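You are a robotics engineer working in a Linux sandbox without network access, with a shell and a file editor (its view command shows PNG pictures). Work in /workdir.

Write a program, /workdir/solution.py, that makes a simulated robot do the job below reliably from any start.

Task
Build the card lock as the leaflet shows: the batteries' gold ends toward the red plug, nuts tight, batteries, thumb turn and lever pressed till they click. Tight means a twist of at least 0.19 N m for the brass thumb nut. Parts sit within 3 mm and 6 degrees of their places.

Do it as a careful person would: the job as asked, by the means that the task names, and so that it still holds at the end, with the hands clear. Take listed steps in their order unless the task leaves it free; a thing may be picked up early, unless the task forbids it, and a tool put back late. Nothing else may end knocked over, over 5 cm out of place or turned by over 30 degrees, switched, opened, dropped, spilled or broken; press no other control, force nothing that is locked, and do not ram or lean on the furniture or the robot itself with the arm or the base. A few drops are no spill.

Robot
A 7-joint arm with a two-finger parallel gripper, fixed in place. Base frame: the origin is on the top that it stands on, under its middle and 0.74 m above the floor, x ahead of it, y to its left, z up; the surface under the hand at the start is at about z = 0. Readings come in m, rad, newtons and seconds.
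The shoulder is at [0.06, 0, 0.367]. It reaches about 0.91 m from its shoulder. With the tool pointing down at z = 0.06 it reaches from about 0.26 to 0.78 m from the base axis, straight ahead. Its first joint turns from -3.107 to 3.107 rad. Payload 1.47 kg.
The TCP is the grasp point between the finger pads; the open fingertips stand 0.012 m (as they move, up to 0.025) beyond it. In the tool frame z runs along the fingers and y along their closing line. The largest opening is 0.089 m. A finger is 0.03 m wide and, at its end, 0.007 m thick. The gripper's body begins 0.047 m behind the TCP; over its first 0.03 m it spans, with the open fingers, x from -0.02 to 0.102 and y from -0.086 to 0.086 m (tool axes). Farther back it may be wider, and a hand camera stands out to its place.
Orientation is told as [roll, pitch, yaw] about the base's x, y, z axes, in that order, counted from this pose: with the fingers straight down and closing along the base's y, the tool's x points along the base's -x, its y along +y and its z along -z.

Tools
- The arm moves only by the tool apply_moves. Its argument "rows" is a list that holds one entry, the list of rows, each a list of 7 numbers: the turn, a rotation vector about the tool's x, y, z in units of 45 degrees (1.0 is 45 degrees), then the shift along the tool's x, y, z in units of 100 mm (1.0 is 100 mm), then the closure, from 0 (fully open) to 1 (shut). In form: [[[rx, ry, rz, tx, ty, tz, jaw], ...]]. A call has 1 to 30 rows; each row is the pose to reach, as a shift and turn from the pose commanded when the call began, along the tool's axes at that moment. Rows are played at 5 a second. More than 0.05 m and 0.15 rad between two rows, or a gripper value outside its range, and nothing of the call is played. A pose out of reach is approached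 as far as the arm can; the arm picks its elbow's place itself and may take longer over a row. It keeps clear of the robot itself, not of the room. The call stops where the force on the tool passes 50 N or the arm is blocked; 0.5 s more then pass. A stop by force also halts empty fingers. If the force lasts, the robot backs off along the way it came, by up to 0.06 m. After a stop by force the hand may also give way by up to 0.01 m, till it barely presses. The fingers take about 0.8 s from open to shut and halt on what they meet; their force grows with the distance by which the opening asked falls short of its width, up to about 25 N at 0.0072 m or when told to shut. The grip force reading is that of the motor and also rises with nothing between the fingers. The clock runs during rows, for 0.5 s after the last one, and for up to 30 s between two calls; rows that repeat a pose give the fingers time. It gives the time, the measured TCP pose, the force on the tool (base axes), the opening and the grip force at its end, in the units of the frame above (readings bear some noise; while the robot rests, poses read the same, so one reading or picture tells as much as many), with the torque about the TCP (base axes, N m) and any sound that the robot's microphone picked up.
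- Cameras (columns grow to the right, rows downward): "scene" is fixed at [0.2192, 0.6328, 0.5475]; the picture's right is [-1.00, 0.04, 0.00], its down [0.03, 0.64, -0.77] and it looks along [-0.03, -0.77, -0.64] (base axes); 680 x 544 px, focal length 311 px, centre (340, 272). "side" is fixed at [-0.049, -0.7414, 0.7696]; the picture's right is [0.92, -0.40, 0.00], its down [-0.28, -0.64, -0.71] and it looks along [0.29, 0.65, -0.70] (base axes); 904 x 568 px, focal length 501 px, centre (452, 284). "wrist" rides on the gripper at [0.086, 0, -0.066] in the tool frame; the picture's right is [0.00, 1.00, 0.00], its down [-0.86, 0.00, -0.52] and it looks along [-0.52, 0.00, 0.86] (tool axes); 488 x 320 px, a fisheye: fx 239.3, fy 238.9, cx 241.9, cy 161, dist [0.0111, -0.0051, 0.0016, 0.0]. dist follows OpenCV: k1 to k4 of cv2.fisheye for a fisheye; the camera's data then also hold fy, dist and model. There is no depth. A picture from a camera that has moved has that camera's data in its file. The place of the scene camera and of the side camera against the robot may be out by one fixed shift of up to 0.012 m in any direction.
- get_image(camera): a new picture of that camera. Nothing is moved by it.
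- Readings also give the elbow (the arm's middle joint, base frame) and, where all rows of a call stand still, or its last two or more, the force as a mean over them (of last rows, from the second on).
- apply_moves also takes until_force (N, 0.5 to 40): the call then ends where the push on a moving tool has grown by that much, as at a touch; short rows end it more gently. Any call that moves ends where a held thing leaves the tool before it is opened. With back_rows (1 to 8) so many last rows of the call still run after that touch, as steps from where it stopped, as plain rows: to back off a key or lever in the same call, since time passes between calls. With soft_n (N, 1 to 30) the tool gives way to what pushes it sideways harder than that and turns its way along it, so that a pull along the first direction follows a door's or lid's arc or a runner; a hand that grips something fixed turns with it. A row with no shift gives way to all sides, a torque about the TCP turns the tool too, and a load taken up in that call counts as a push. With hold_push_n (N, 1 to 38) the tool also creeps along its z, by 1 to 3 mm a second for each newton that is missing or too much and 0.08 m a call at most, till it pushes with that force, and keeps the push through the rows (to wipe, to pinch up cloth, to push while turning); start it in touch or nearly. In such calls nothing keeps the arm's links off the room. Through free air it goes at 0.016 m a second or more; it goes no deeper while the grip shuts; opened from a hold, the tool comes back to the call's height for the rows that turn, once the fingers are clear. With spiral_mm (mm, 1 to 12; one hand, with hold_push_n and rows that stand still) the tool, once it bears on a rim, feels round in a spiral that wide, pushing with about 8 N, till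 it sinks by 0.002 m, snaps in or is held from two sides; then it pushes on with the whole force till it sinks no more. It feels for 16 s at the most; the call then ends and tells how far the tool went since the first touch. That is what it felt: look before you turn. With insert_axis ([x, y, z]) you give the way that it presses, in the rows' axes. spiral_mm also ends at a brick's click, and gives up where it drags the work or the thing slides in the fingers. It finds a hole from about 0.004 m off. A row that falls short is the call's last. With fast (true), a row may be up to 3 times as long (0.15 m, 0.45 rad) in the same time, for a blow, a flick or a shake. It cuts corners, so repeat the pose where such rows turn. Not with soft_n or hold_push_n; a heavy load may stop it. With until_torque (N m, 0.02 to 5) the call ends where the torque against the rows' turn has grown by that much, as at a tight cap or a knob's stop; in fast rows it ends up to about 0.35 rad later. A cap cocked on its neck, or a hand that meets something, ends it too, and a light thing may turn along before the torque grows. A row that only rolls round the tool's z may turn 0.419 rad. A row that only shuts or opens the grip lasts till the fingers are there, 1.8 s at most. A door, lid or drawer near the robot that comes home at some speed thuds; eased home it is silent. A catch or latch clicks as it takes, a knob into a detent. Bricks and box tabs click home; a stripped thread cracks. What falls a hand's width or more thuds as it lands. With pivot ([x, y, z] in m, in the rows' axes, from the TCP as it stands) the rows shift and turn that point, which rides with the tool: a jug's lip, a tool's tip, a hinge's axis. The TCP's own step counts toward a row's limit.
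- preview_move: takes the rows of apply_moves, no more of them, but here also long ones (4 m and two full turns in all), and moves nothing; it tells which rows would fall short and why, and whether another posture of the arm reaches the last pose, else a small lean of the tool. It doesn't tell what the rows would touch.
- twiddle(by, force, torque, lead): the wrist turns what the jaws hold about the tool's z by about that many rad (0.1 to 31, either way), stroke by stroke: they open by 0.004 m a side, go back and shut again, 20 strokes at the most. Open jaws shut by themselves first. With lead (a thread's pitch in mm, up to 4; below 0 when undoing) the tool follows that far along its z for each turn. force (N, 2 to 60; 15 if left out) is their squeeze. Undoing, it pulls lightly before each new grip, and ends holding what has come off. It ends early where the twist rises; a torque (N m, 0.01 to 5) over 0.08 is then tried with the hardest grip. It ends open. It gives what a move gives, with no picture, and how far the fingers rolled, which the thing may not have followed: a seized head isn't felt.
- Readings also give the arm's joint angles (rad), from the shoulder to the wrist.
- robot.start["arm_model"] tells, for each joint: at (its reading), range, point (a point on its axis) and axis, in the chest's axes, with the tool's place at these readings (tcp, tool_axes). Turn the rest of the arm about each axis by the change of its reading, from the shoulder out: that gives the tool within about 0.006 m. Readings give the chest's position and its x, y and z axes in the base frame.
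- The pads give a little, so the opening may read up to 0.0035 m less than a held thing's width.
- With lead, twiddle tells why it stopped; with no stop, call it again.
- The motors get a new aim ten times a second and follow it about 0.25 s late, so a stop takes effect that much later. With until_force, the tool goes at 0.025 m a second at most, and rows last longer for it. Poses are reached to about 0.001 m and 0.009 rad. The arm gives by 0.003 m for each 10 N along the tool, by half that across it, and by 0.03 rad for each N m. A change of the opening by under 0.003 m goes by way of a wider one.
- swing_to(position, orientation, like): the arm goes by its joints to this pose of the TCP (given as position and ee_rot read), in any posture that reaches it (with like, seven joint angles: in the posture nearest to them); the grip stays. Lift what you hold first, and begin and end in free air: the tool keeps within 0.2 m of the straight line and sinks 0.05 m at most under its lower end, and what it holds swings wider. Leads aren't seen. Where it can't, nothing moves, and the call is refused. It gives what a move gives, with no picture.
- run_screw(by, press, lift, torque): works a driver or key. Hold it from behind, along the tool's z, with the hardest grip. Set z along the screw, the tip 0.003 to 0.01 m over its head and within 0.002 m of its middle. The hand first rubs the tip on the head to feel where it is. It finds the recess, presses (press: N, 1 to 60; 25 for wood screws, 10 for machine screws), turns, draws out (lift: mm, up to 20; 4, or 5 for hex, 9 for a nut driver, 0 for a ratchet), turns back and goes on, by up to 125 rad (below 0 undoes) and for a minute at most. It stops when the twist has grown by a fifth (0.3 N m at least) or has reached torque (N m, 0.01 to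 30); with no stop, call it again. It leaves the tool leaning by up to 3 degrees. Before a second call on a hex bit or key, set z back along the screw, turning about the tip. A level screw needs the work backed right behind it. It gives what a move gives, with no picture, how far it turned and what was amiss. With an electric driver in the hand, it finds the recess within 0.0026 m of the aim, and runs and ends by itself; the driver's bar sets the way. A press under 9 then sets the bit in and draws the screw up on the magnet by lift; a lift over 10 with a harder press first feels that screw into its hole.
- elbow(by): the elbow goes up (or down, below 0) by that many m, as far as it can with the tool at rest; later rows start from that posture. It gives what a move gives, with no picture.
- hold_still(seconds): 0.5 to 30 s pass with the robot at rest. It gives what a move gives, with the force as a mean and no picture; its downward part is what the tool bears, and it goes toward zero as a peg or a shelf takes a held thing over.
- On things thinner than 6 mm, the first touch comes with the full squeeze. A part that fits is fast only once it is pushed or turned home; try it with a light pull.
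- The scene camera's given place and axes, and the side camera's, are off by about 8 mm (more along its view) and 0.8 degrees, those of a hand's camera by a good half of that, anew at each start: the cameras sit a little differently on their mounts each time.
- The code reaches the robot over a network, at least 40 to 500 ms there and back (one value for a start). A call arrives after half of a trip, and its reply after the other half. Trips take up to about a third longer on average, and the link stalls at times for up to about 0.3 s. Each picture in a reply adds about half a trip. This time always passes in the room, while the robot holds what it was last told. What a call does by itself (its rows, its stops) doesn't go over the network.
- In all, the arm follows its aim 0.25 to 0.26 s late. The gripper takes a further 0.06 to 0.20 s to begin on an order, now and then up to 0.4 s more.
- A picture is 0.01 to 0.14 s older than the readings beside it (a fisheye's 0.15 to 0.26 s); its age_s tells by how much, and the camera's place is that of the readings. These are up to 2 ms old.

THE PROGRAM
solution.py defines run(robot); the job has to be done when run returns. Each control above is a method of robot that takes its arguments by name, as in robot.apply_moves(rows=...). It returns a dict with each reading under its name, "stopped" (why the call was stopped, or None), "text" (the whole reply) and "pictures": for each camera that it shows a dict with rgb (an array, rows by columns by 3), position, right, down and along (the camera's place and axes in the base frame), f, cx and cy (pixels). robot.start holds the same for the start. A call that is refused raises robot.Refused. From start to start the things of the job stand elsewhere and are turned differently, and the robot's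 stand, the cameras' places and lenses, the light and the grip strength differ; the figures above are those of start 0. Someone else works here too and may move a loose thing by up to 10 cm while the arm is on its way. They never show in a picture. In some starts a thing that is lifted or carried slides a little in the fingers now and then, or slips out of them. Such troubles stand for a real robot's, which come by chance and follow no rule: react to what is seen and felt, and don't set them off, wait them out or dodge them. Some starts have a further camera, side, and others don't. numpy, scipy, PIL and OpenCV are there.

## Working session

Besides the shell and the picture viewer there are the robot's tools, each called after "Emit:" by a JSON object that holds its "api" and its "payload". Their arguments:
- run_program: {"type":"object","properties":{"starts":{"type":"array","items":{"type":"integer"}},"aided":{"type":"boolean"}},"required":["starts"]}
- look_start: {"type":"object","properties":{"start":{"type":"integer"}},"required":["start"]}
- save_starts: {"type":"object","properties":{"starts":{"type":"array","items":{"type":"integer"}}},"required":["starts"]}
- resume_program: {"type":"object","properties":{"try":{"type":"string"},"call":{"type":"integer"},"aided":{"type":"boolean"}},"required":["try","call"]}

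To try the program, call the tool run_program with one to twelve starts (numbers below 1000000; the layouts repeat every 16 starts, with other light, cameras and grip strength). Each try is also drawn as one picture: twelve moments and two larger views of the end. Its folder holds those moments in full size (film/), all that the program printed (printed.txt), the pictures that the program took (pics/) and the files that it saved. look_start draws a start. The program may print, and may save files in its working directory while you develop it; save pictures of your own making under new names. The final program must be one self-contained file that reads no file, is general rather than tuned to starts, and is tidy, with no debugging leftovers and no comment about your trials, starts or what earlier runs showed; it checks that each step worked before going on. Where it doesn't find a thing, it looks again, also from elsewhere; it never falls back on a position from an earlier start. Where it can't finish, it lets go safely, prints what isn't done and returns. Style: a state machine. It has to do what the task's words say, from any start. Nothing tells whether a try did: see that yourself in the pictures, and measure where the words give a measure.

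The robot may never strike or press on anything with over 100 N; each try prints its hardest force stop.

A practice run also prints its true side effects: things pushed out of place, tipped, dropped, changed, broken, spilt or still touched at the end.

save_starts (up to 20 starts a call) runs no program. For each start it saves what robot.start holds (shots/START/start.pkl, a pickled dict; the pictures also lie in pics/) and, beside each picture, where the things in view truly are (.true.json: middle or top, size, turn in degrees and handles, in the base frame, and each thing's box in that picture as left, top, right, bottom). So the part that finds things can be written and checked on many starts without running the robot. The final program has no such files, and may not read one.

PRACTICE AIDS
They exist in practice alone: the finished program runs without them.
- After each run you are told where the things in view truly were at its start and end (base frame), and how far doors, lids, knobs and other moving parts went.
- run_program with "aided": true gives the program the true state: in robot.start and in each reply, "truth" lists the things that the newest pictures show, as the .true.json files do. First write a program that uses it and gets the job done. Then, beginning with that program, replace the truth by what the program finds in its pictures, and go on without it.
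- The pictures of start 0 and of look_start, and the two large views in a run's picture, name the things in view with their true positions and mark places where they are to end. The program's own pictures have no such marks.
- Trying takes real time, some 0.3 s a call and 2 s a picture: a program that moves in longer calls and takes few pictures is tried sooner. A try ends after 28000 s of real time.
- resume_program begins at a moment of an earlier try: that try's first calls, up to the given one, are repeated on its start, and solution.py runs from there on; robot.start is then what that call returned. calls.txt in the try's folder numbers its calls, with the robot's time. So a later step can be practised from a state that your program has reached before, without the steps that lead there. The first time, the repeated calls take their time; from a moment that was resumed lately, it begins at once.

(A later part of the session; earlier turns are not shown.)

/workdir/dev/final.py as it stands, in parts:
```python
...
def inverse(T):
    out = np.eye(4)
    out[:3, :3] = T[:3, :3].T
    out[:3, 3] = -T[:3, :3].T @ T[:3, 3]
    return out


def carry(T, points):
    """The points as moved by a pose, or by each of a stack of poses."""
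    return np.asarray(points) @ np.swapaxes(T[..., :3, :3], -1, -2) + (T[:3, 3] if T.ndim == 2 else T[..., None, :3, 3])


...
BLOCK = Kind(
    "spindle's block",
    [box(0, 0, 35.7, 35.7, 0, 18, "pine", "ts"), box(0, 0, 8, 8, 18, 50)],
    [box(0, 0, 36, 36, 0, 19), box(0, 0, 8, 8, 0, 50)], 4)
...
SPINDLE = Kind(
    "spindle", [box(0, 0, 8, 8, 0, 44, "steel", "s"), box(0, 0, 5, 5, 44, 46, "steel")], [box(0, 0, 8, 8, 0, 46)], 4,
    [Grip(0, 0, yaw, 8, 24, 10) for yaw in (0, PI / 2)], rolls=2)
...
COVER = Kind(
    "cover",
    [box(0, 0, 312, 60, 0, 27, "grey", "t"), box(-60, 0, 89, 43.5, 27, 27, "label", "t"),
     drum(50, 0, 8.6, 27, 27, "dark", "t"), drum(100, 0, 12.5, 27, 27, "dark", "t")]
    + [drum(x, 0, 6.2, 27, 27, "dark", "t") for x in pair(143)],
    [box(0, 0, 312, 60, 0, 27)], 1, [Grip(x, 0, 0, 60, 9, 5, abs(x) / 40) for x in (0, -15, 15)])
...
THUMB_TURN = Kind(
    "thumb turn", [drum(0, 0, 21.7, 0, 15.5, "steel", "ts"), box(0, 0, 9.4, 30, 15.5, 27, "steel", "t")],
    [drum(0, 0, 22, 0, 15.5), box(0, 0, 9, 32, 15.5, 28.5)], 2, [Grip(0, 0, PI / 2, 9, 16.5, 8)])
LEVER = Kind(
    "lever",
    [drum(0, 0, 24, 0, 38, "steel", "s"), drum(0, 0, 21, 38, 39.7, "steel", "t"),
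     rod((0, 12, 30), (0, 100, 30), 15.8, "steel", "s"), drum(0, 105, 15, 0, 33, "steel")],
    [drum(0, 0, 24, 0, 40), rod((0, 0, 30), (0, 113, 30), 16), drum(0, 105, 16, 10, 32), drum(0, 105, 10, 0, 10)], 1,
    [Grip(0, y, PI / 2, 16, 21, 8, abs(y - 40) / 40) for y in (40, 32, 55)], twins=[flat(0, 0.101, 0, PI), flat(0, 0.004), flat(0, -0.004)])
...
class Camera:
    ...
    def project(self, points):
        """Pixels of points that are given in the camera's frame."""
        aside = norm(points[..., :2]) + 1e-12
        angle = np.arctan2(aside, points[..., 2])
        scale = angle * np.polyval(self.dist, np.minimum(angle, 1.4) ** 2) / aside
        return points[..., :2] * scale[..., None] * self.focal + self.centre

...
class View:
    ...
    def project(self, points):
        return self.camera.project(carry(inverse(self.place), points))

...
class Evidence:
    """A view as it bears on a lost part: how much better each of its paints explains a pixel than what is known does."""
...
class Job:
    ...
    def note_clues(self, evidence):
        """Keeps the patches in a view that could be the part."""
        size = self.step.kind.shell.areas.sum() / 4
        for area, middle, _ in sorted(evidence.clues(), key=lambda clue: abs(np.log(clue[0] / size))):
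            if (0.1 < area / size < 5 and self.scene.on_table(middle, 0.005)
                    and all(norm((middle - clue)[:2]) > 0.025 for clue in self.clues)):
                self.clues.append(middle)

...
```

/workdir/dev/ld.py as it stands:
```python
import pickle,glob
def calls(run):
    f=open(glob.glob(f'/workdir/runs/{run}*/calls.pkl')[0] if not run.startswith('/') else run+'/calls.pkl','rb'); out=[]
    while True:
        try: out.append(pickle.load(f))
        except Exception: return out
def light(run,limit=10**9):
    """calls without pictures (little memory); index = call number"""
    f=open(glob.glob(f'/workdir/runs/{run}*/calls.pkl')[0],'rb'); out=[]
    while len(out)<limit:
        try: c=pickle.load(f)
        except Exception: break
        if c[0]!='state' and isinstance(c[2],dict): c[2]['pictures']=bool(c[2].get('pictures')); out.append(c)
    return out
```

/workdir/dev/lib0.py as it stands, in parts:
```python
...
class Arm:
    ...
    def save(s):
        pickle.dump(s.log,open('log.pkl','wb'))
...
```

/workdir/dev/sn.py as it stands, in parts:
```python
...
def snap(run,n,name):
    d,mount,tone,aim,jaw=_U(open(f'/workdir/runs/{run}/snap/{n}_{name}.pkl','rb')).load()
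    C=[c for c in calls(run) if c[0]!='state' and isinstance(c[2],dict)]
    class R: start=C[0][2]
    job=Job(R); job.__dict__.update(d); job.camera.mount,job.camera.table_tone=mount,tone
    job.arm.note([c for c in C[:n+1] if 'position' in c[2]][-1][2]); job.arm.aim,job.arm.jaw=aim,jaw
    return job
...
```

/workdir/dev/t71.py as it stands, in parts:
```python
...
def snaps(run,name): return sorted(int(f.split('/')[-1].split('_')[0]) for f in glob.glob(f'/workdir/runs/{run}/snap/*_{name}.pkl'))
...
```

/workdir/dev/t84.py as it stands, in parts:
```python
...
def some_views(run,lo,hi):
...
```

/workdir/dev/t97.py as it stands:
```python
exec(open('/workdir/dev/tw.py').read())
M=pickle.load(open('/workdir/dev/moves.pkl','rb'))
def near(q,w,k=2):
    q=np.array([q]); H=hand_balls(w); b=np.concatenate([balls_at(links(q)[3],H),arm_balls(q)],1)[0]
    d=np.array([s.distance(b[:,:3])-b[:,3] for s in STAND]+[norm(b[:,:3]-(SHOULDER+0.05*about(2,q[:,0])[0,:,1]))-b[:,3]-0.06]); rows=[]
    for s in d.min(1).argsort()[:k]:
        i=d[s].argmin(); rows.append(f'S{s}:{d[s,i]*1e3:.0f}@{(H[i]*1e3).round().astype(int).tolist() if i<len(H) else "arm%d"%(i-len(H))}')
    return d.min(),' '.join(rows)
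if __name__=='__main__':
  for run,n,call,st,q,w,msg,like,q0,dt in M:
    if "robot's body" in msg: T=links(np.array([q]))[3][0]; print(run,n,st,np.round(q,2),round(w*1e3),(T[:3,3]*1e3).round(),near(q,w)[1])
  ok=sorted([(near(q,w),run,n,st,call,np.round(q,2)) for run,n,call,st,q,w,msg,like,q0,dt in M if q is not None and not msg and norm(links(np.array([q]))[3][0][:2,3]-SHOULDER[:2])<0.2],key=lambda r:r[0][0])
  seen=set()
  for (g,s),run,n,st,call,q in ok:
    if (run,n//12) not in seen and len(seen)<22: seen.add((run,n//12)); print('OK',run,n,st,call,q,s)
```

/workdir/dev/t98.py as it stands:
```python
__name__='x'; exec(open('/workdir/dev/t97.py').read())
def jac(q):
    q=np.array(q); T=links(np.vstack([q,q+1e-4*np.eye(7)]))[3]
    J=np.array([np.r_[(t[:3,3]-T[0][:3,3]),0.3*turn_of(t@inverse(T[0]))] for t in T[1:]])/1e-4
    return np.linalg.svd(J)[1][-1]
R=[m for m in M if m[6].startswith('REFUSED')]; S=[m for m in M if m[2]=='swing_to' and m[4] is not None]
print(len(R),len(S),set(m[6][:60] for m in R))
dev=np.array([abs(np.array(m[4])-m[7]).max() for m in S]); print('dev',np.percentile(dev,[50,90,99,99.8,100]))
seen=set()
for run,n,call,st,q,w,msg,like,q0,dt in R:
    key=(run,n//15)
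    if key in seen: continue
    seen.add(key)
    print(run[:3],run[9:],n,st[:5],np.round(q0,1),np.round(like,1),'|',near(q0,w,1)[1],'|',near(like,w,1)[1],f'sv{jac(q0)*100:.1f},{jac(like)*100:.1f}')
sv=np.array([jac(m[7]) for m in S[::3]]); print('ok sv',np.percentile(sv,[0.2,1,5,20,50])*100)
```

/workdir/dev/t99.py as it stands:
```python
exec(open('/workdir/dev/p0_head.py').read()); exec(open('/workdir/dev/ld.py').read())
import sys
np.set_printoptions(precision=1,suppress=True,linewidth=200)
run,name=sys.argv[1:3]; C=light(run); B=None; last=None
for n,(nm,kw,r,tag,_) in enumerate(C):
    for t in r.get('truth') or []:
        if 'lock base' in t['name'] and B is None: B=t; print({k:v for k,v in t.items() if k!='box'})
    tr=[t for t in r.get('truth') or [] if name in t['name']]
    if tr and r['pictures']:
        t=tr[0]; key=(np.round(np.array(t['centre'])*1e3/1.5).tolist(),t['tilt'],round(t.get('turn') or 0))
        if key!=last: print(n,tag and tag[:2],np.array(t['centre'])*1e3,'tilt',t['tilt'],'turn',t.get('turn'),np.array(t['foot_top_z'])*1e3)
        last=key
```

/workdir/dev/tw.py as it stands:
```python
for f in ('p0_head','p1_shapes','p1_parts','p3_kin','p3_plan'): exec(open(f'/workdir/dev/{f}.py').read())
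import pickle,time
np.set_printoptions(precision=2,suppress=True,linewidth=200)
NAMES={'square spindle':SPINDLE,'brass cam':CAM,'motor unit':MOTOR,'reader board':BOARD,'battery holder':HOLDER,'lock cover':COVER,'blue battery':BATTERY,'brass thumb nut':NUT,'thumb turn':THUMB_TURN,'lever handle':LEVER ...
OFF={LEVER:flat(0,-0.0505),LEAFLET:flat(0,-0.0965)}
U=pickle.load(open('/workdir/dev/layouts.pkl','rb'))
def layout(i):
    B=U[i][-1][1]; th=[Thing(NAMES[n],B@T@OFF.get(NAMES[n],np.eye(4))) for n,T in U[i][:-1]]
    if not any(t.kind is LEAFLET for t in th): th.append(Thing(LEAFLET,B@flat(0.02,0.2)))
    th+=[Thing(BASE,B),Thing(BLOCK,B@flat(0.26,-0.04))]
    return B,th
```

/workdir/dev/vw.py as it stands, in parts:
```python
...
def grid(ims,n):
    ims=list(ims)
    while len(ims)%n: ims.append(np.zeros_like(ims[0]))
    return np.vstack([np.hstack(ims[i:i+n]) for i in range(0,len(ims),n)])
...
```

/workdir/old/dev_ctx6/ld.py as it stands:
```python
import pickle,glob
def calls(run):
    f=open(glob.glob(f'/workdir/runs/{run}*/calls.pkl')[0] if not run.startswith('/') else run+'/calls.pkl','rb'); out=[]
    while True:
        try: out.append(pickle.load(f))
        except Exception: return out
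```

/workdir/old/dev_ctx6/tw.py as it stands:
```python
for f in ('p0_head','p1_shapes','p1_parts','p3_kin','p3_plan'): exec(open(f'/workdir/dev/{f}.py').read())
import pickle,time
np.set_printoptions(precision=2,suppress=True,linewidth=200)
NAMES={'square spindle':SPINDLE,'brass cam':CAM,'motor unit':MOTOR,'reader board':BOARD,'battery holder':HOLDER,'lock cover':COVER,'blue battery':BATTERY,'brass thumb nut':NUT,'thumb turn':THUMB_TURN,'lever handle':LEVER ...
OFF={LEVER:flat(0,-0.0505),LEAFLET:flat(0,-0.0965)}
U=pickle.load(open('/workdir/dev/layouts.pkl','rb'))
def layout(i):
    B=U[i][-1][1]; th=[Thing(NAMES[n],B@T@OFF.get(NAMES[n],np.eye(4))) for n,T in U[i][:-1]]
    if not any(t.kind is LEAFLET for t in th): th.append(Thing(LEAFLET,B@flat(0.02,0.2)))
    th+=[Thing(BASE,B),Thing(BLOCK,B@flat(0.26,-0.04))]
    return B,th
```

```bash
cd /workdir/dev; timeout 300 python3 t99.py 033_start106 spindle | head -20;  timeout 250 python3 t99.py 033_start111 spindle | head -20; grep -n "inspect spindle\|begin_hunt spindle\|found" ../runs/033_start106/log.txt | sed -n 8,20p | cut -c1-100; cat p2_stray.py
```

```text
0  [ 236. -410.   27.] tilt 0 turn None [ 4. 50.]
360 ('begin_hunt', 'spindle') [ 392. -133.   31.] tilt 90 turn None [27. 35.]
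521 ('begin_hunt', 'spindle') [ 394. -161.   31.] tilt 90 turn None [27. 35.]
636 ('begin_hunt', 'spindle') [ 400. -160.   31.] tilt 90 turn None [27. 35.]
757 ('begin_hunt', 'cover') [352. 343.   4.] tilt 90 turn None [0. 8.]
0  [ 236. -410.   27.] tilt 0 turn None [ 4. 50.]
126 ('begin_hunt', 'spindle') [ 661. -285.    4.] tilt 90 turn None [0. 8.]
109:    found [86d v272 e17 c0.51 d0.15] [ 15. 103.  17.] n 3 next [61d v239 e19 c0.51 d0.15] TRUE (
112:#378 inspect spindle t740 r880
113:    found [89d v693 e24 c0.58 d0.55] [130. 108.  19.] n 3 next [0d v117 e-49 c0.17 d0.00] TRUE (
120:#394 begin_hunt spindle t800 r986
122:#404 inspect spindle t815 r1005
123:    found [88d v121 e2 c0.38 d0.15] [-552.  -55.    6.] n 3 next [68d v-137 e-4 c0.31 d0.38] TRU
125:#414 inspect spindle t834 r1030
126:    found [88d v248 e18 c0.51 d0.15] [ 33. 105.  22.] n 3 next [0d v-135 e-7 c0.23 d0.00] TRUE (
128:#424 inspect spindle t856 r1069
129:    found [55d v74 e20 c0.46 d0.15] [238. -37.  23.] n 3 next [0d v63 e-13 c0.31 d0.00] TRUE (90
132:#437 inspect spindle t885 r1107
133:    found [75d v409 e7 c0.45 d0.15] [191.  -8.  13.] n 6 next [0d v-362 e-4 c0.20 d0.00] TRUE (9
135:#446 inspect spindle t901 r1140


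# ---------------------------------------------------------------- finding a part that has fallen, however it lies

LEVEL, FREE = np.array([1, 1, 0, 0, 0, 1]), np.ones(6)  # the ways in which a pose may vary
Guess = namedtuple("Guess", "T votes edges certainty doubt")  # the edges are those that the views show, less those they don't


def change_in(view, earlier):
    """How plainly each pixel differs from a view taken earlier from the same place (0 to 1)."""
    pixels = earlier.project(view.ground(0.06))
    old, kernel = sample(earlier.tones, pixels), np.ones((3, 3))
    new = view.tones - np.median((view.tones - old)[view.free], 0)
    beyond = np.maximum(new - cv2.dilate(old, kernel), cv2.erode(old, kernel) - new).clip(0)
    return ramp(norm(beyond * [1.5, 1.2, 1]), 0.04, 0.14)


class Evidence:
    """A view as it bears on a lost part: how much better each of its paints explains a pixel than what is known does."""

    def __init__(self, kind, view, scene, earlier=None):
        self.view, self.paints = view, sorted({solid.paint or "mirror" for solid in kind.looks} | {"mirror"})
        ground, eye = view.ground(0.0), view.eye
        is_free = ndimage.binary_erosion(view.free, iterations=7) & ~hidden(ground, eye, STAND, -4 * MM)
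        self.depth = is_free * norm(ground - eye)
        known, on_lock = np.zeros((2,) + self.depth.shape)
        for thing in scene.everything():
            inside = hidden(ground, eye, thing.hull(), -3 * MM)
            points, colours = ground[inside], view.colours[inside]
            for solid in thing.looks():
                self.depth[inside] = np.minimum(self.depth[inside], solid.entry(eye, points) * norm(points - eye))
                is_near = solid.entry(eye, points, -3 * MM) < 1
                known[inside] = np.maximum(known[inside], colours @ PAINTS[solid.paint or "steel"] * is_near)
            on_lock[inside] += thing is scene.base or thing in scene.fitted
        self.votes = view.colours @ np.float32([PAINTS[paint] for paint in self.paints]).T
        self.votes -= self.votes.clip(0) * known.clip(0, 1)[..., None]
        self.news = (self.votes[..., [paint not in ("dark", "mirror") for paint in self.paints]].max(-1) > 0.55) & (known < 0.3)
        if earlier:
            change = np.where(on_lock, 1.4 * change_in(view, earlier) - 0.5, 0)
            self.votes, self.news = self.votes + change[..., None], np.where(on_lock, change > 0.2, self.news)
        self.votes = cv2.GaussianBlur(self.votes, (0, 0), 0.7)

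    def clues(self):
        """The patches that nothing known explains: the area and the middle of each."""
        eye = self.view.eye
        spots = eye + unit(self.view.ground(0.0) - eye) * (self.depth[..., None] - 0.008)
        mask = self.news & (self.depth > 0) & (self.depth < min(0.6, 2.2 * eye[2]))
        return blobs(self.view, spots, cv2.morphologyEx(mask.astype(np.uint8), cv2.MORPH_OPEN, np.ones((3, 3))))


class Locator:
    """Fits the full pose of a part near a point: first by the votes of the colours, then by its edges."""

    def __init__(self, kind, point, evidence, solids, rng):
        self.kind, self.point, self.evidence, self.solids, self.rng = kind, point, evidence, solids, rng
        skin = skin_of(kind.looks, kind.radius / 20)
        picks = np.searchsorted(skin.areas.cumsum() / skin.areas.sum(), (np.arange(400) + rng.random(400)) / 401)
        self.points, self.normals, _, self.paints = (column[picks] for column in skin)
        self.ways = unit(CUBE[CUBE.any(1)][:, None] + 0.4 * CUBE[::2]).reshape(-1, 3)
        self.shown = np.array([(self.normals @ way).clip(0) * ~hidden(self.points, 2 * way, kind.looks, 0.2 * MM)
                               for way in self.ways]) * skin.areas.sum() / len(picks)
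        grid = level_grid(point, 0.0, 2 * MM, 60)
        self.floor = (1 - painted(solids, point + UP, grid)[1].clip(0, 1)).astype(np.float32) * (1 + point[2])

    def floor_at(self, points):
        """The height of what is known to be there."""
        return sample(self.floor, (points[..., :2] - self.point[:2]) / (2 * MM) + 60, cv2.INTER_NEAREST)

    def votes(self, poses):
        """For a stack of poses: the votes for each, and the most that they could be."""
        points, total, most = carry(poses, self.points), 0, 1e-9
        mirrors = np.isin(self.paints, SHINY) & (poses[:, 2, :3] @ self.normals.T < 0.6)
        layers = np.where(mirrors, self.evidence[0].paints.index("mirror"), np.searchsorted(self.evidence[0].paints, self.paints))
        for evidence in self.evidence:
            view = evidence.view
            ways = np.einsum("nij,ni->nj", poses[:, :3, :3], view.eye - points.mean(1))
            column, row = np.moveaxis(view.project(points).round().clip(0, view.camera.size - 1).astype(int), -1, 0)
            areas = self.shown[(ways @ self.ways.T).argmax(1)] * (norm(points - view.eye) < evidence.depth[row, column] + 0.004)
            total += (areas * evidence.votes[row, column, layers]).sum(1)
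            most += (areas * np.where(mirrors, 0.4, 1)).sum(1)
        sunk = ((self.floor_at(points) - points[..., 2] - MM).clip(0, 0.01) / 0.01).mean(1)
        return total - 3 * sunk * self.shown.sum(1).mean() * len(self.evidence), most

    def climb(self, poses, ways, keep):
        """The best few of these poses once each has wandered uphill in the votes."""
        sizes, counts = np.geomspace(1, 0.07, 16), np.geomspace(len(poses), keep, 16).round().astype(int)
        for size, count in zip(sizes, counts):
            steps = self.rng.normal(size=(len(poses), 16, 6)) * ways * size * np.repeat([0.004 + 0.2 * self.kind.radius, 0.4], 3)
            steps[:, 0], steps[:, 1::3, 3:] = 0, 0
            trials = np.tile(np.eye(4), steps.shape[:2] + (1, 1))
            trials[..., :3, :3] = Rotation.from_rotvec(steps[..., 3:].reshape(-1, 3)).as_matrix().reshape(-1, 16, 3, 3) @ poses[:, None, :3, :3]
            trials[..., :3, 3] = carry(poses, [self.kind.middle]) + steps[..., :3] - trials[..., :3, :3] @ self.kind.middle
            votes = self.votes(trials.reshape(-1, 4, 4))[0].reshape(-1, 16)
            poses = trials[np.arange(len(trials)), votes.argmax(1)][np.argsort(-votes.max(1))[:count]]
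        return poses

    def judge(self, T, ways, doubt=0.0):
        """The pose fitted to the edges, with what speaks for and against it."""
        frame = pose(carry(T, self.kind.middle))
        looks = [Solid(inverse(frame) @ T @ solid.T, solid.half, solid.is_round, solid.paint, "tsb" if solid.half[2] > MM else "t")
                 for solid in self.kind.looks]
        slack = ways * np.repeat([0.003, 0.15], 3)
        fit = refine(looks, frame, [evidence.view for evidence in self.evidence], slack, (4, 3, 2, 1.5), self.solids)
        T = fit.T @ inverse(frame) @ T
        points = carry(T, self.kind.shell.points)
        gaps = points[:, 2] - self.floor_at(points)
        doubt += 100 * (max(0, -points[:, 2].min() - 1.5 * MM) + np.clip(gaps.min() - 2 * MM, 0, 0.004))
        return self.weigh(T, fit, doubt)

    def weigh(self, T, fit, doubt=0.0):
        (votes,), (most,) = self.votes(T[None])
        return Guess(self.kind.righted(T), votes, fit.count * (fit.match - 0.35), fit.match + 0.2 * np.clip(votes / most, -1, 1), doubt)

    def best(self, seats, expected):
        """The likeliest pose: on one of these seats, as it was put down, lying flat in any of its rests, or any other way."""
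        kind, rests, guesses = self.kind, {}, [self.judge(seat, FREE * 0.3) for seat in seats]
        guesses += [self.judge(self.climb(T[None], LEVEL * 0.4, 1)[0], LEVEL, -0.3) for T in expected]
        for rest in map(kind.standing, kind.rests):
            x, y, z = kind.righted(rest)[2, :3]
            around = wrap(np.arctan2(y, x) + 0.01, 2 * PI / kind.repeats) * np.hypot(x, y) * (not kind.is_round)
            rests[round(5 * z), round(3 * around)] = rest
        for rest, height in itertools.product(rests.values(), {0.0, round(float(self.floor_at(self.point)), 3)}):
            seeds = np.array([flat(*self.point[:2], height, yaw) @ rest for yaw in np.arange(8) * PI / 4])
            guesses.append(self.judge(self.climb(seeds, LEVEL, 1)[0], LEVEL))
        seeds = [pose(self.point, turn) @ pose(-kind.middle) for turn in Rotation.random(30, self.rng).as_rotvec()]
        guesses += [self.judge(T, FREE, 0.15) for T in self.climb(np.array(seeds + [guess.T for guess in guesses]), FREE, 6)]
        merits = np.array([(guess.votes, guess.edges) for guess in guesses])
        merits = (merits / merits.max(0).clip(1e-6)) @ [1, 0.8] - [guess.doubt for guess in guesses]
        return guesses[merits.argmax()]
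```

```bash
cd /workdir/dev; grep -n "spindle t\|found" ../runs/033_start111/log.txt | sed -n 1,60p | grep -v "survey\|recover\|choose\|approach" | cut -c1-90 | sed -n 1,24p; grep -A40 "DROP spindle" ../runs/033_start10{1,4}/log.txt ../runs/03[0-2]*/log.txt -h | grep "DROP\|found\|SETB" | cut -c1-150 | head -40; cat p2_find.py | head -60
```

```text
56:#113 take spindle t232 r351
57:#116 bring spindle t237 r356
62:#121 begin_hunt spindle t247 r367
63:#132 hunt spindle t262 r383
64:#132 inspect spindle t262 r383
65:    found [89d v1005 e60 c0.81 d0.15] [ 37. 186.   5.] n 3 next [0d v221 e-8 c0.45 d0.0
72:#151 begin_hunt spindle t307 r442
73:#161 hunt spindle t320 r458
74:#161 inspect spindle t320 r458
75:    found [87d v511 e12 c0.48 d0.15] [-328.  183.    5.] n 3 next [70d v517 e14 c0.49 d
76:#171 hunt spindle t336 r478
77:#171 inspect spindle t336 r478
78:    found [77d v1295 e43 c0.72 d0.15] [ 40. 192.  10.] n 3 next [0d v209 e-13 c0.41 d0.
83:#191 take spindle t389 r552
86:#194 begin_hunt spindle t395 r557
87:#204 hunt spindle t408 r571
88:#204 inspect spindle t408 r571
89:    found [57d v218 e16 c0.47 d0.15] [-325.  183.   16.] n 3 next [82d v490 e-23 c0.31 
90:#214 hunt spindle t424 r586
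91:#214 inspect spindle t424 r586
92:    found [90d v829 e34 c0.53 d0.47] [127.  63.  10.] n 6 next [0d v282 e5 c0.46 d0.00]
99:#233 begin_hunt spindle t474 r642
100:#243 hunt spindle t487 r656
101:#243 inspect spindle t487 r656
  DROP spindle [-29.   6. 121.] 11.0
  SETBACK dropped on purpose
    found [90d v853 e155 c0.89 d0.15] [-48.  14.  52.] n 6 next [0d v271 e6 c0.44 d0.00] TRUE (90, array([ 0.1, -0.3,  1.2]))
  SETBACK the part slipped out of the fingers
    found [84d v2102 e113 c0.86 d0.15] [-19. -36.  51.] n 6 next [0d v572 e-21 c0.44 d0.00] TRUE (83, array([-0.7,  1.1,  0.9]))
  SETBACK the fingers closed to 0 mm on the spindle
    found [90d v2620 e112 c0.89 d0.00] [-16. -40.  49.] n 6 next [72d v2070 e61 c0.74 d0.15] TRUE (85, array([ 0.9,  1.6, -0. ]))
    found [0d v272 e97 c0.90 d-0.30] [ 250. -170.   23.] n 3 next [46d v165 e-19 c0.33 d0.42] TRUE (180, array([ 0.4, -0.4, -0. ]))
  DROP spindle [  9.  19. 133.] 15.0
  SETBACK dropped on purpose
    found [90d v1038 e94 c0.69 d0.00] [ 8. -5. 51.] n 6 next [0d v374 e-18 c0.40 d0.00] TRUE (90, array([ 0.4,  1. , -0. ]))


# ---------------------------------------------------------------- finding things by their colours

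# How much each colour in a picture speaks for or against each paint of a shape.
COLOURS = ("table", "shade", "grey", "black", "blue", "green", "red", "brass", "brown", "glare")
PAINTS = {"steel": (-0.4, 0.3, 1, -0.3, -1, -1, -1, -1, -0.3, 0.8),
          "white": (-0.7, 0, 1, -1, -1, -0.5, -1, -1, -1, 0.8),
          "grey": (-0.7, 0.1, 1, 0, -1, -1, -1, -1, -0.5, 0.8),
          "mirror": (0, 0.3, 0.4, 0, -1, -1, -1, -1, 0, 0.3),
          "plate": (-1, -0.5, 1, 0.8, 0, -1, -1, -1, -1, 0.5),
          "black": (-1, -0.2, 0.5, 1, -0.5, -0.5, 0, -1, -0.5, 0),
          "label": (-2, -1, -0.5, 2, -2, 2, -2, -2, -1, -0.5),
          "dark": (-0.3, 0.5, 0, 1, -1, -1, -1, 0.3, 0.5, -0.5),
          "blue": (-0.7, -0.3, 0.1, 0.2, 1, -1, -1, -1, -1, 0),
          "green": (-0.7, -0.3, -0.2, 0, -1, 1, -1, -1, -1, 0),
          "red": (-1, -1, -1, -1, -1, -1, 8, -1, 0, -1),
          "brass": (-0.7, -0.1, -0.7, -0.3, -1, -1, -0.5, 1, 0.2, 0.8),
          "hub": (-2, -2, -4, -1, -4, -4, -4, 8, 0, 4),
          "wood": (-1, 0.1, -0.7, -0.3, -1, -1, 0, 0, 1, -1),
          "pine": (-0.7, 0, -0.7, -1, -1, -1, -1, 0, 1, -0.5),
          "paper": (1,) * 10}
SHINY = ("steel", "white", "grey")
Sighting = namedtuple("Sighting", "T score share area")  # score is about 1 at best; share is how much of the thing shows


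def ramp(values, low, high):
    return np.clip((values - low) / (high - low), 0, 1)


def table_tone(views):
    """The commonest warm tone in these pictures."""
    tones = np.vstack([view.tones[view.free] for view in views])
    tones = tones[(tones[:, 2] > np.percentile(tones[:, 2], 30)) & (tones[:, 0] - tones[:, 1] > 0.1)]
    apart = tones[::len(tones) // 300, None, :2] - tones[::len(tones) // 3000, :2]
    tone = tones[::len(tones) // 300][(norm(apart) < 0.03).sum(1).argmax()]
    return np.median(tones[norm(tones[:, :2] - tone[:2]) < 0.04], 0)


def colours_of(tones, free, rgb):
    """Each pixel's shares of the COLOURS, from its tones as against the table's."""
    def smooth(image):
        small = cv2.resize(image, None, fx=1 / 8, fy=1 / 8, interpolation=cv2.INTER_AREA)
        return cv2.resize(cv2.GaussianBlur(small, (0, 0), 4), image.shape[::-1])

    red, blue, light = np.moveaxis(tones, -1, 0)
    plain = ((np.hypot(red, blue) < 0.05) & (light > -0.7) & free).astype(np.float32)
    red, blue, light = (tone - smooth(tone * plain) / (smooth(plain) + 0.01) for tone in (red, blue, light))
    cool = ramp(blue - red, 0.04, 0.13)
    claims = {"blue": ramp(blue - red, 0.5, 0.7) * ramp(blue, 0.2, 0.35),
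              "green": ramp(-red, 0.17, 0.3), "red": ramp(red + 0.4 * blue, 0.25, 0.5),
              "brass": np.maximum(ramp(-blue, 0.27, 0.42), ramp(-blue, 0.03, 0.15) * ramp(light, 0.2, 0.35)),
              "glare": ramp(rgb[..., :2].min(-1).astype(np.float32), 222, 238) * ramp(light, 0.15, 0.3),
              "black": np.maximum(cool * ramp(-light, 0.6, 0.95), ramp(-light, 1.3, 1.7)), "grey": cool,
              "brown": ramp(red + 0.35 * blue, 0.025, 0.055), "shade": ramp(-light, 0.12, 0.3), "table": 1}
    left, shares = np.ones_like(red), {}
    for colour, claim in claims.items():
        shares[colour] = left * claim
        left = left - shares[colour]
    return np.dstack([shares[colour] for colour in COLOURS]).astype(np.float32)
```

```bash
cd /workdir/dev; cat > t104.py <<'E'
exec(open('/workdir/dev/t84.py').read())
ims=[]
for run,lo,hi,n in (('033_start111',121,142,121),('033_start106',356,388,None)):
    V=some_views(run,lo,hi); job=snap(run,min(n for n in snaps(run,'begin_hunt') if n>=lo-3),'begin_hunt')
    print(run,[(t.kind.name,(carry(inverse(job.scene.base.T),t.T[:3,3])*1e3).round()) for t in job.scene.things if t.kind in(LEVER,COVER,THUMB_TURN,BLOCK)])
    for v in V[:6]:
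        e=Evidence(SPINDLE,v,job.scene); job.clues=[]; job.note_clues(e)
        im=np.ascontiguousarray(v.rgb).copy()
        for c in job.clues: cv2.circle(im,tuple(v.project(c).astype(int)),14,(0,255,0),1)
        for k,T,t in v.truth:
            if k is SPINDLE: cv2.circle(im,tuple(v.project(np.array(t['centre'])).astype(int)),20,(255,0,0),1)
        print(v.index,v.tag[0],[(carry(inverse(job.scene.base.T),c)*1e3).round() for c in job.clues]); ims.append(im)
save('a',grid(ims[:12],3))
E
timeout 500 python3 t104.py
```

```text
033_start111 [('cover', array([ 60., 134.,   0.])), ("spindle's block", array([260., -40.,   0.])), ('thumb turn', array([232.,  14.,   0.])), ('thumb turn', array([-323.,  -70.,    0.])), ('lever', array([224., 227.,   0.])), ('thumb turn', array([311., 234.,   0.])), ('thumb turn', array([76., 93.,  0.])), ('lever', array([101.,  94.,   0.])), ('cover', array([348., 421.,   0.]))]
126 begin_hunt [array([ 56., 193.,   6.]), array([-332.,  186.,    5.]), array([200., 101.,   5.]), array([-197.,    3.,   13.])]
129 begin_hunt [array([-121.,   39.,   51.]), array([-325.,  165.,    4.]), array([165.,  11.,  52.]), array([ 6., 93.,  8.]), array([-154.,  200.,    6.]), array([-163.,   13.,   50.])]
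132 begin_hunt [array([194.,   1.,  12.]), array([119., -35.,  53.])]
135 inspect [array([ -2., 202.,   6.]), array([-11.,  91.,   6.])]
139 inspect [array([-21.,  74.,   5.])]
033_start106 [('cover', array([ -3., 137.,   0.])), ("spindle's block", array([260., -40.,   0.])), ('thumb turn', array([ 110., -182.,    0.])), ('thumb turn', array([-254.,  -89.,    0.])), ('lever', array([-500., -140.,    0.]))]
360 begin_hunt [array([  9., 103.,   8.]), array([-128.,   39.,   51.]), array([165.,  14.,  51.]), array([-163.,   10.,   50.])]
363 begin_hunt [array([194.,   1.,  13.]), array([115., -35.,  53.])]
366 begin_hunt []
369 inspect [array([164., 116.,   6.])]
372 inspect [array([165.,  19.,  49.]), array([ 92., 100.,   7.]), array([-87.,  42.,  50.]), array([-191.,  218.,    5.])]
375 inspect [array([ 93., 103.,   6.]), array([-113.,   42.,   51.]), array([-42.,  41.,  52.])]
```

View /workdir/v/a.png

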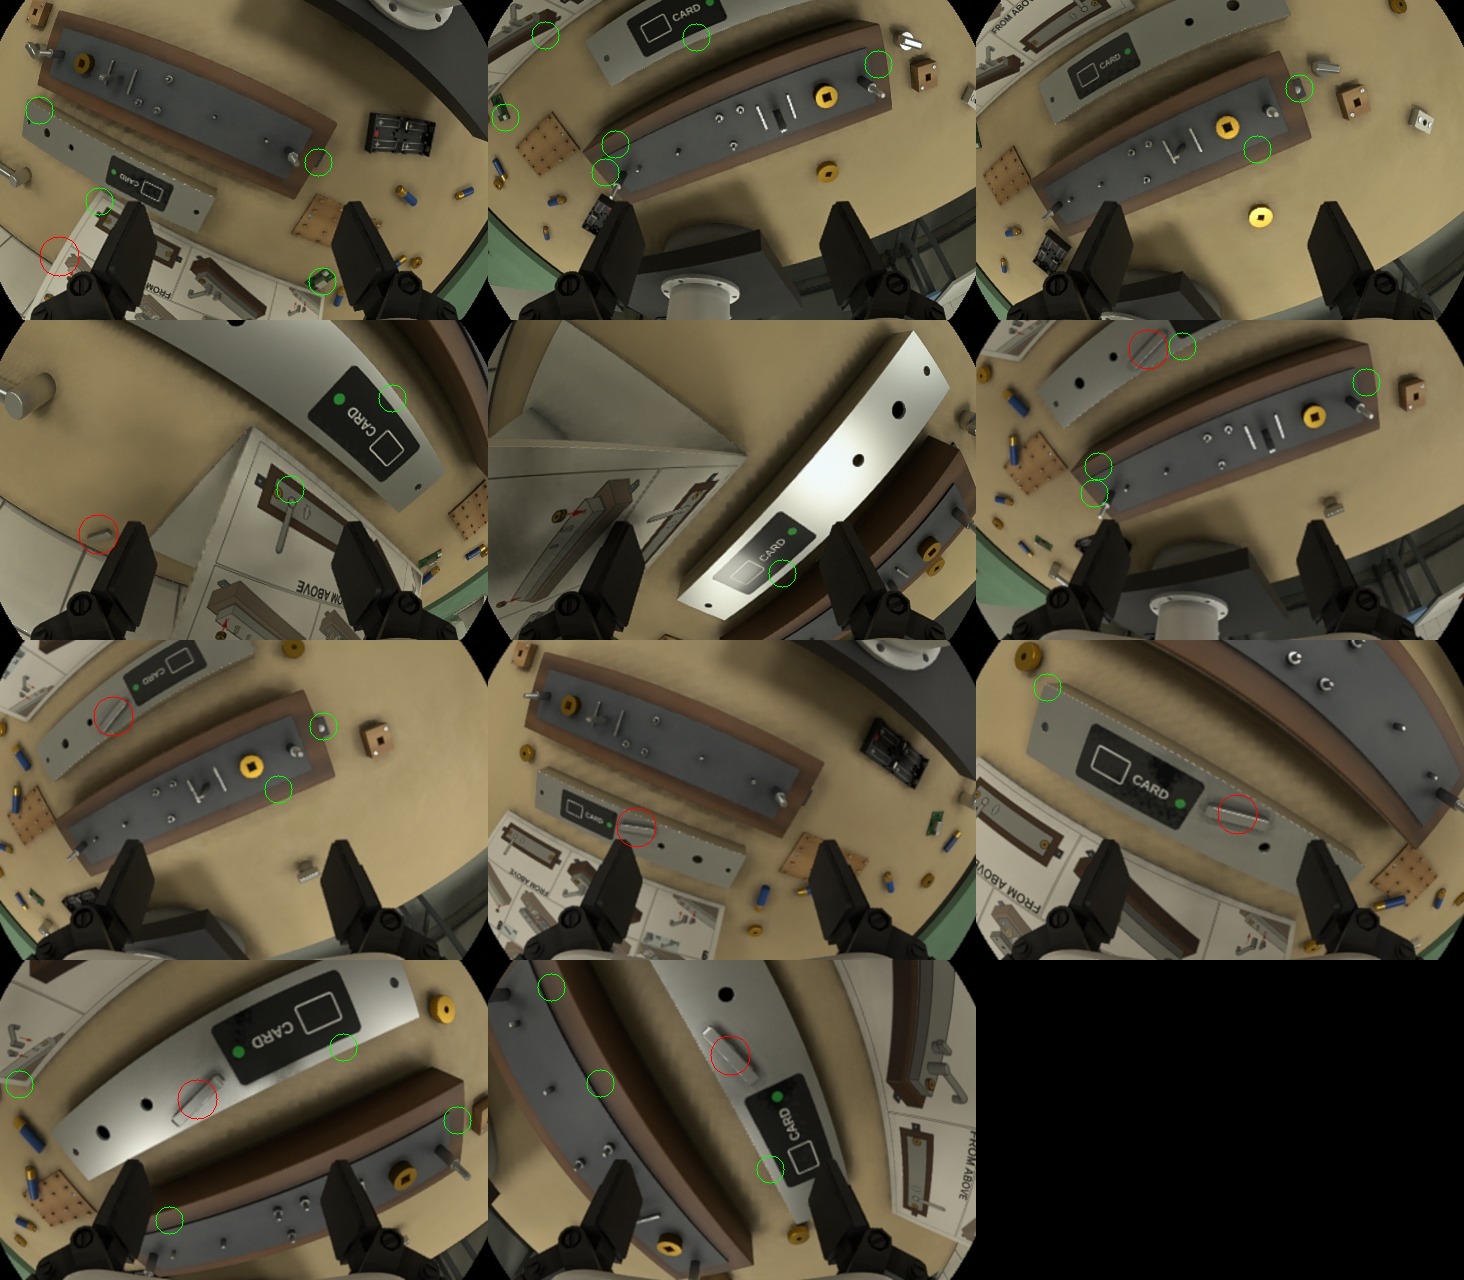

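```bash
cd /workdir/dev; timeout 300 python3 t98.py | cut -c1-230 | grep "^033\|^ok\|^dev" | head -60; timeout 100 python3 t97.py | cut -c1-200 | head -50
```

```text
dev [0.02 0.08 0.29 0.68 1.44]
033 100 246 set_d [ 0.2  0.3  0.8  2.6  1.8 -0.2 -1.1] [ 0.8  0.2  0.5  2.6  0.9  0.1 -0.6] | S6:138@arm3 | S5:100@arm0 sv0.9,3.7
033 101 185 set_d [-1.6 -0.   0.3  2.9  0.8  0.9  0.2] [-2.3  0.7  0.5  2.1  0.2  1.1 -2.5] | S0:33@[4, 30, -36, 16] | S4:133@arm0 sv12.2,12.3
033 103 342 choos [-2.1  0.6  1.7  2.6 -0.5  1.1 -2.4] [-2.1  0.4  1.5  3.  -0.6  0.7 -2.5] | S6:94@[93, 0, -79, 25] | S6:14@arm3 sv8.2,4.2
033 103 345 choos [-2.1  0.6  1.8  2.8 -0.5  1.  -2.2] [-2.1  0.4  1.5  3.  -0.6  0.7 -2.5] | S6:74@arm3 | S6:14@arm3 sv7.8,4.2
033 103 361 choos [-2.1  0.6  1.6  2.9 -0.4  0.8 -2.7] [-2.1  0.3  1.6  3.  -0.4  0.7 -2.6] | S6:39@arm3 | S6:12@arm3 sv6.8,3.1
033 103 389 choos [-1.8  0.4  1.6  2.3 -0.2  1.3 -2.6] [-2.1  0.2  1.6  3.  -0.2  0.6 -2.7] | S4:147@arm0 | S6:12@arm3 sv5.5,2.2
033 103 390 choos [-1.8  0.3  1.7  2.8 -0.   0.9 -2.7] [-2.1  0.2  1.6  3.  -0.2  0.6 -2.7] | S6:55@arm3 | S6:12@arm3 sv3.9,2.2
033 103 405 choos [-0.5 -0.3  0.3  2.9 -0.1  1.1 -0.7] [-1.3  0.2  1.2  2.7 -0.2  1.2 -1.5] | S3:41@[-13, -33, 18, 4] | S3:28@[13, -33, 18, 4] sv10.9,4.5
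033 103 420 choos [-0.1 -0.3  0.1  2.9  0.   0.9 -0. ] [-0.8  0.   1.1  2.9 -0.3  1.1 -1.4] | S4:44@arm3 | S2:17@[13, -32, 18, 4] sv12.6,4.1
033 109 684 bring [-0.4  0.1  1.   2.9  2.6 -0.2 -2.7] [-0.4 -0.1  0.7  2.9  1.6  0.1 -2. ] | S6:29@[0, 0, -225, 50] | S6:56@arm3 sv2.3,2.4
033 114 289 set_d [ 0.1  0.3  0.7  2.5  1.8 -0.2 -1.5] [ 0.5  0.2  0.3  2.5  0.9  0.1 -1.1] | S4:145@arm0 | S4:147@arm0 sv0.9,3.9
033 114 325 bring [ 1.3  0.7 -1.8  2.7  0.9  0.9  0.3] [ 1.5  0.5 -1.7  3.   1.3  0.5  0.1] | S4:116@arm3 | S4:28@arm3 sv9.7,4.3
033 114 330 bring [ 1.5  0.7 -1.9  2.9  1.1  0.7  0.2] [ 1.5  0.5 -1.7  3.   1.3  0.5  0.1] | S4:50@arm3 | S4:28@arm3 sv7.5,4.3
033 97 126 choos [-1.5  0.5  1.4  2.8  1.4 -0.5  1.5] [-1.7  0.6  1.6  3.   1.3 -0.6  1.7] | S6:71@arm3 | S6:15@arm3 sv3.3,3.7
033 97 697 set_d [-0.4  0.2 -0.6  2.4 -2.  -0.6  2.1] [-0.9  0.2 -0.3  2.6 -1.  -0.2  2. ] | S4:149@arm0 | S4:133@arm2 sv4.7,1.1
033 98 276 set_d [ 0.1  0.3  0.7  2.5  1.7 -0.2 -1.1] [ 0.5  0.3  0.3  2.4  0.9  0.2 -0.6] | S4:142@arm0 | S4:143@arm0 sv0.7,4.7
033 98 355 bring [ 0.1 -0.  -0.4  2.7 -1.2  0.  -0. ] [ 0.2  0.1 -0.7  2.6 -2.  -0.3  0.3] | S4:105@arm3 | S4:130@arm2 sv2.1,1.3
033 98 361 bring [ 0.1 -0.1 -0.6  2.7 -1.9  0.2  0.4] [ 0.3  0.1 -1.   2.8 -2.9 -0.3  0.6] | S4:116@arm3 | S4:38@[0, -46, -145, 38] sv3.4,2.7
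033 98 447 bring [ 1.1  0.2 -0.7  2.7 -2.7 -0.3 -2.2] [ 0.5 -0.1 -0.7  2.8 -1.7  0.2 -2.1] | S0:43@[-6, 50, -42, 9] | S4:73@arm3 sv3.7,3.1
033 99 195 set_d [ 1.2  0.3 -0.9  2.7 -2.6 -0.4  2.4] [ 1.1  0.1 -0.6  2.7 -1.7 -0.   2.3] | S4:51@[-48, 0, -145, 25] | S4:109@arm2 sv4.2,1.6
ok sv [ 0.81  1.67  4.05  7.58 11.18]
026_start73 572 insert [-1.03 -0.03  0.95  2.8  -3.07 -0.36 -1.46] 23 [225.  -7. 120.] S4:13@[0, 46, -145, 38] S6:18@[0, 0, -225, 50]
033_start103 378 approach [-1.9   0.64  1.18  2.93 -1.    0.79 -2.18] 59 [191. -17.  59.] S3:17@[93, 0, -79, 25] S0:18@[4, -55, -40, 16]
033_start114 493 approach [-0.67  0.25  0.56  2.87  2.52 -0.28 -2.63] 64 [162. -57.  74.] S0:5@[-13, -35, 8, 4] S3:17@[-48, 0, -120, 25]
033_start114 518 approach [-0.79  0.24  0.65  2.88  2.5  -0.27 -2.64] 62 [162. -58.  74.] S0:5@[-13, 34, 8, 4] S3:16@[-48, 0, -120, 25]
033_start114 520 recover [-1.48  0.11  1.24  2.84  2.82 -0.44 -3.08] 68 [168. -58. 116.] S6:7@[0, 0, -225, 50] S4:7@[-48, 0, -145, 25]
033_start114 522 recover [-1.48  0.11  1.23  2.84  2.82 -0.44 -3.08] 74 [168. -58. 116.] S6:7@[0, 0, -225, 50] S4:7@[-48, 0, -145, 25]
033_start114 524 recover [-1.48  0.11  1.23  2.84  2.82 -0.44 -3.08] 79 [168. -58. 116.] S6:7@[0, 0, -225, 50] S4:7@[-48, 0, -145, 25]
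033_start114 526 finish [-1.48  0.11  1.23  2.84  2.82 -0.44 -3.08] 86 [168. -58. 116.] S6:7@[0, 0, -225, 50] S4:7@[-48, 0, -145, 25]
033_start98 527 approach [-0.82  0.27  0.66  2.88  2.46 -0.27 -2.63] 57 [161. -58.  70.] S0:6@[-13, -32, 9, 4] S3:18@[-48, 0, -120, 25]
OK 026_start64 346 press apply_moves [ 0.64 -0.78 -1.05  3.12 -1.03  0.79 -0.96] S4:-3@arm3 S3:65@[0, -46, -145, 38]
OK 026_start64 349 record apply_moves [ 0.64 -0.78 -1.05  3.12 -1.03  0.79 -0.96] S4:-3@arm3 S3:60@[6, -79, -65, 9]
OK 033_start111 584 take apply_moves [-0.18  0.93 -0.67  2.41  0.35  1.14  2.56] S0:1@[4, 39, -36, 16] S1:28@[13, 17, 21, 4]
OK 033_start110 50 approach apply_moves [-0.66  0.25  0.02  3.    0.17  0.23 -0.05] S0:3@[-4, 47, -37, 16] S4:35@arm4
OK 033_start97 691 approach apply_moves [-1.09  0.36  0.05  2.82 -2.72  0.04  1.74] S0:5@[0, 20, -70, 20] S4:33@[0, 0, -225, 50]
OK 029_start68 199 approach apply_moves [ 3.07 -0.27 -2.71  3.08 -0.1  -0.07  0.89] S4:5@arm4 S3:25@arm4
OK 033_start103 445 approach apply_moves [ 0.47  0.33 -0.08  2.92 -0.63  0.48  0.07] S0:5@[-6, -53, -43, 9] S1:42@[-6, -53, -43, 9]
OK 033_start114 492 approach apply_moves [-0.67  0.26  0.56  2.87  2.52 -0.28 -2.64] S0:5@[-13, 35, 8, 4] S3:16@[-48, 0, -120, 25]
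OK 033_start114 517 approach apply_moves [-0.8   0.25  0.65  2.88  2.5  -0.27 -2.64] S0:5@[-13, 34, 8, 4] S3:16@[-48, 0, -120, 25]
OK 033_start114 514 choose swing_to [-0.92  0.21  0.74  2.86  2.62 -0.32 -2.8 ] S0:6@[-13, 34, 17, 4] S3:18@[-48, 0, -120, 25]
OK 033_start98 528 recover apply_moves [-0.82  0.27  0.66  2.88  2.46 -0.27 -2.63] S0:6@[-13, -35, 8, 4] S3:19@[-48, 0, -120, 25]
OK 033_start114 489 choose swing_to [-0.78  0.21  0.64  2.85  2.62 -0.33 -2.77] S0:6@[-13, 35, 16, 4] S3:18@[-48, 0, -120, 25]
OK 033_start98 523 choose swing_to [-0.9   0.21  0.66  2.84  2.68 -0.33 -2.92] S0:6@[-13, 32, 18, 4] S4:20@[-48, 0, -145, 25]
OK 033_start97 663 choose swing_to [ 1.1  -0.3  -1.52  3.01  2.   -0.34 -2.39] S0:7@[-13, 22, 12, 4] S4:28@[0, -46, -145, 38]
OK 026_start73 314 record apply_moves [ 1.62  0.24 -2.13  2.85 -2.68 -0.46  0.63] S4:7@[0, -46, -145, 38] S3:22@[6, -79, -65, 9]
OK 026_start73 310 press apply_moves [ 1.62  0.23 -2.12  2.85 -2.68 -0.45  0.64] S4:8@[0, -46, -145, 38] S3:26@[0, -46, -145, 38]
OK 026_start64 544 take apply_moves [-0.14  0.16 -0.53  3.02 -0.2   0.34  2.92] S0:9@[10, -18, -7, 6] S3:35@[93, 0, -79, 25]
OK 033_start97 672 recover apply_moves [ 1.09 -0.17 -1.67  2.89  2.53 -0.29 -3.08] S0:10@[-13, 25, 20, 4] S4:24@[0, -46, -145, 38]
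OK 026_start64 537 approach apply_moves [-0.91  0.    0.21  3.   -0.33  0.5   3.02] S0:10@[13, -22, 12, 4] S4:40@arm3
OK 026_start73 297 bring swing_to [ 0.93  0.06 -1.34  2.83 -2.94 -0.31  0.97] S4:10@[0, -46, -145, 38] S3:25@[0, -46, -145, 38]
OK 033_start110 46 approach apply_moves [-0.65  0.12 -0.02  2.99  0.11  0.36 -0.01] S0:11@[-4, 47, -37, 16] S4:44@arm4
OK 033_start109 677 approach apply_moves [ 0.71  0.21  0.12  2.92  2.23 -0.03 -2.21] S0:12@[-6, -55, -44, 9] S3:39@[-48, 0, -120, 25]
```

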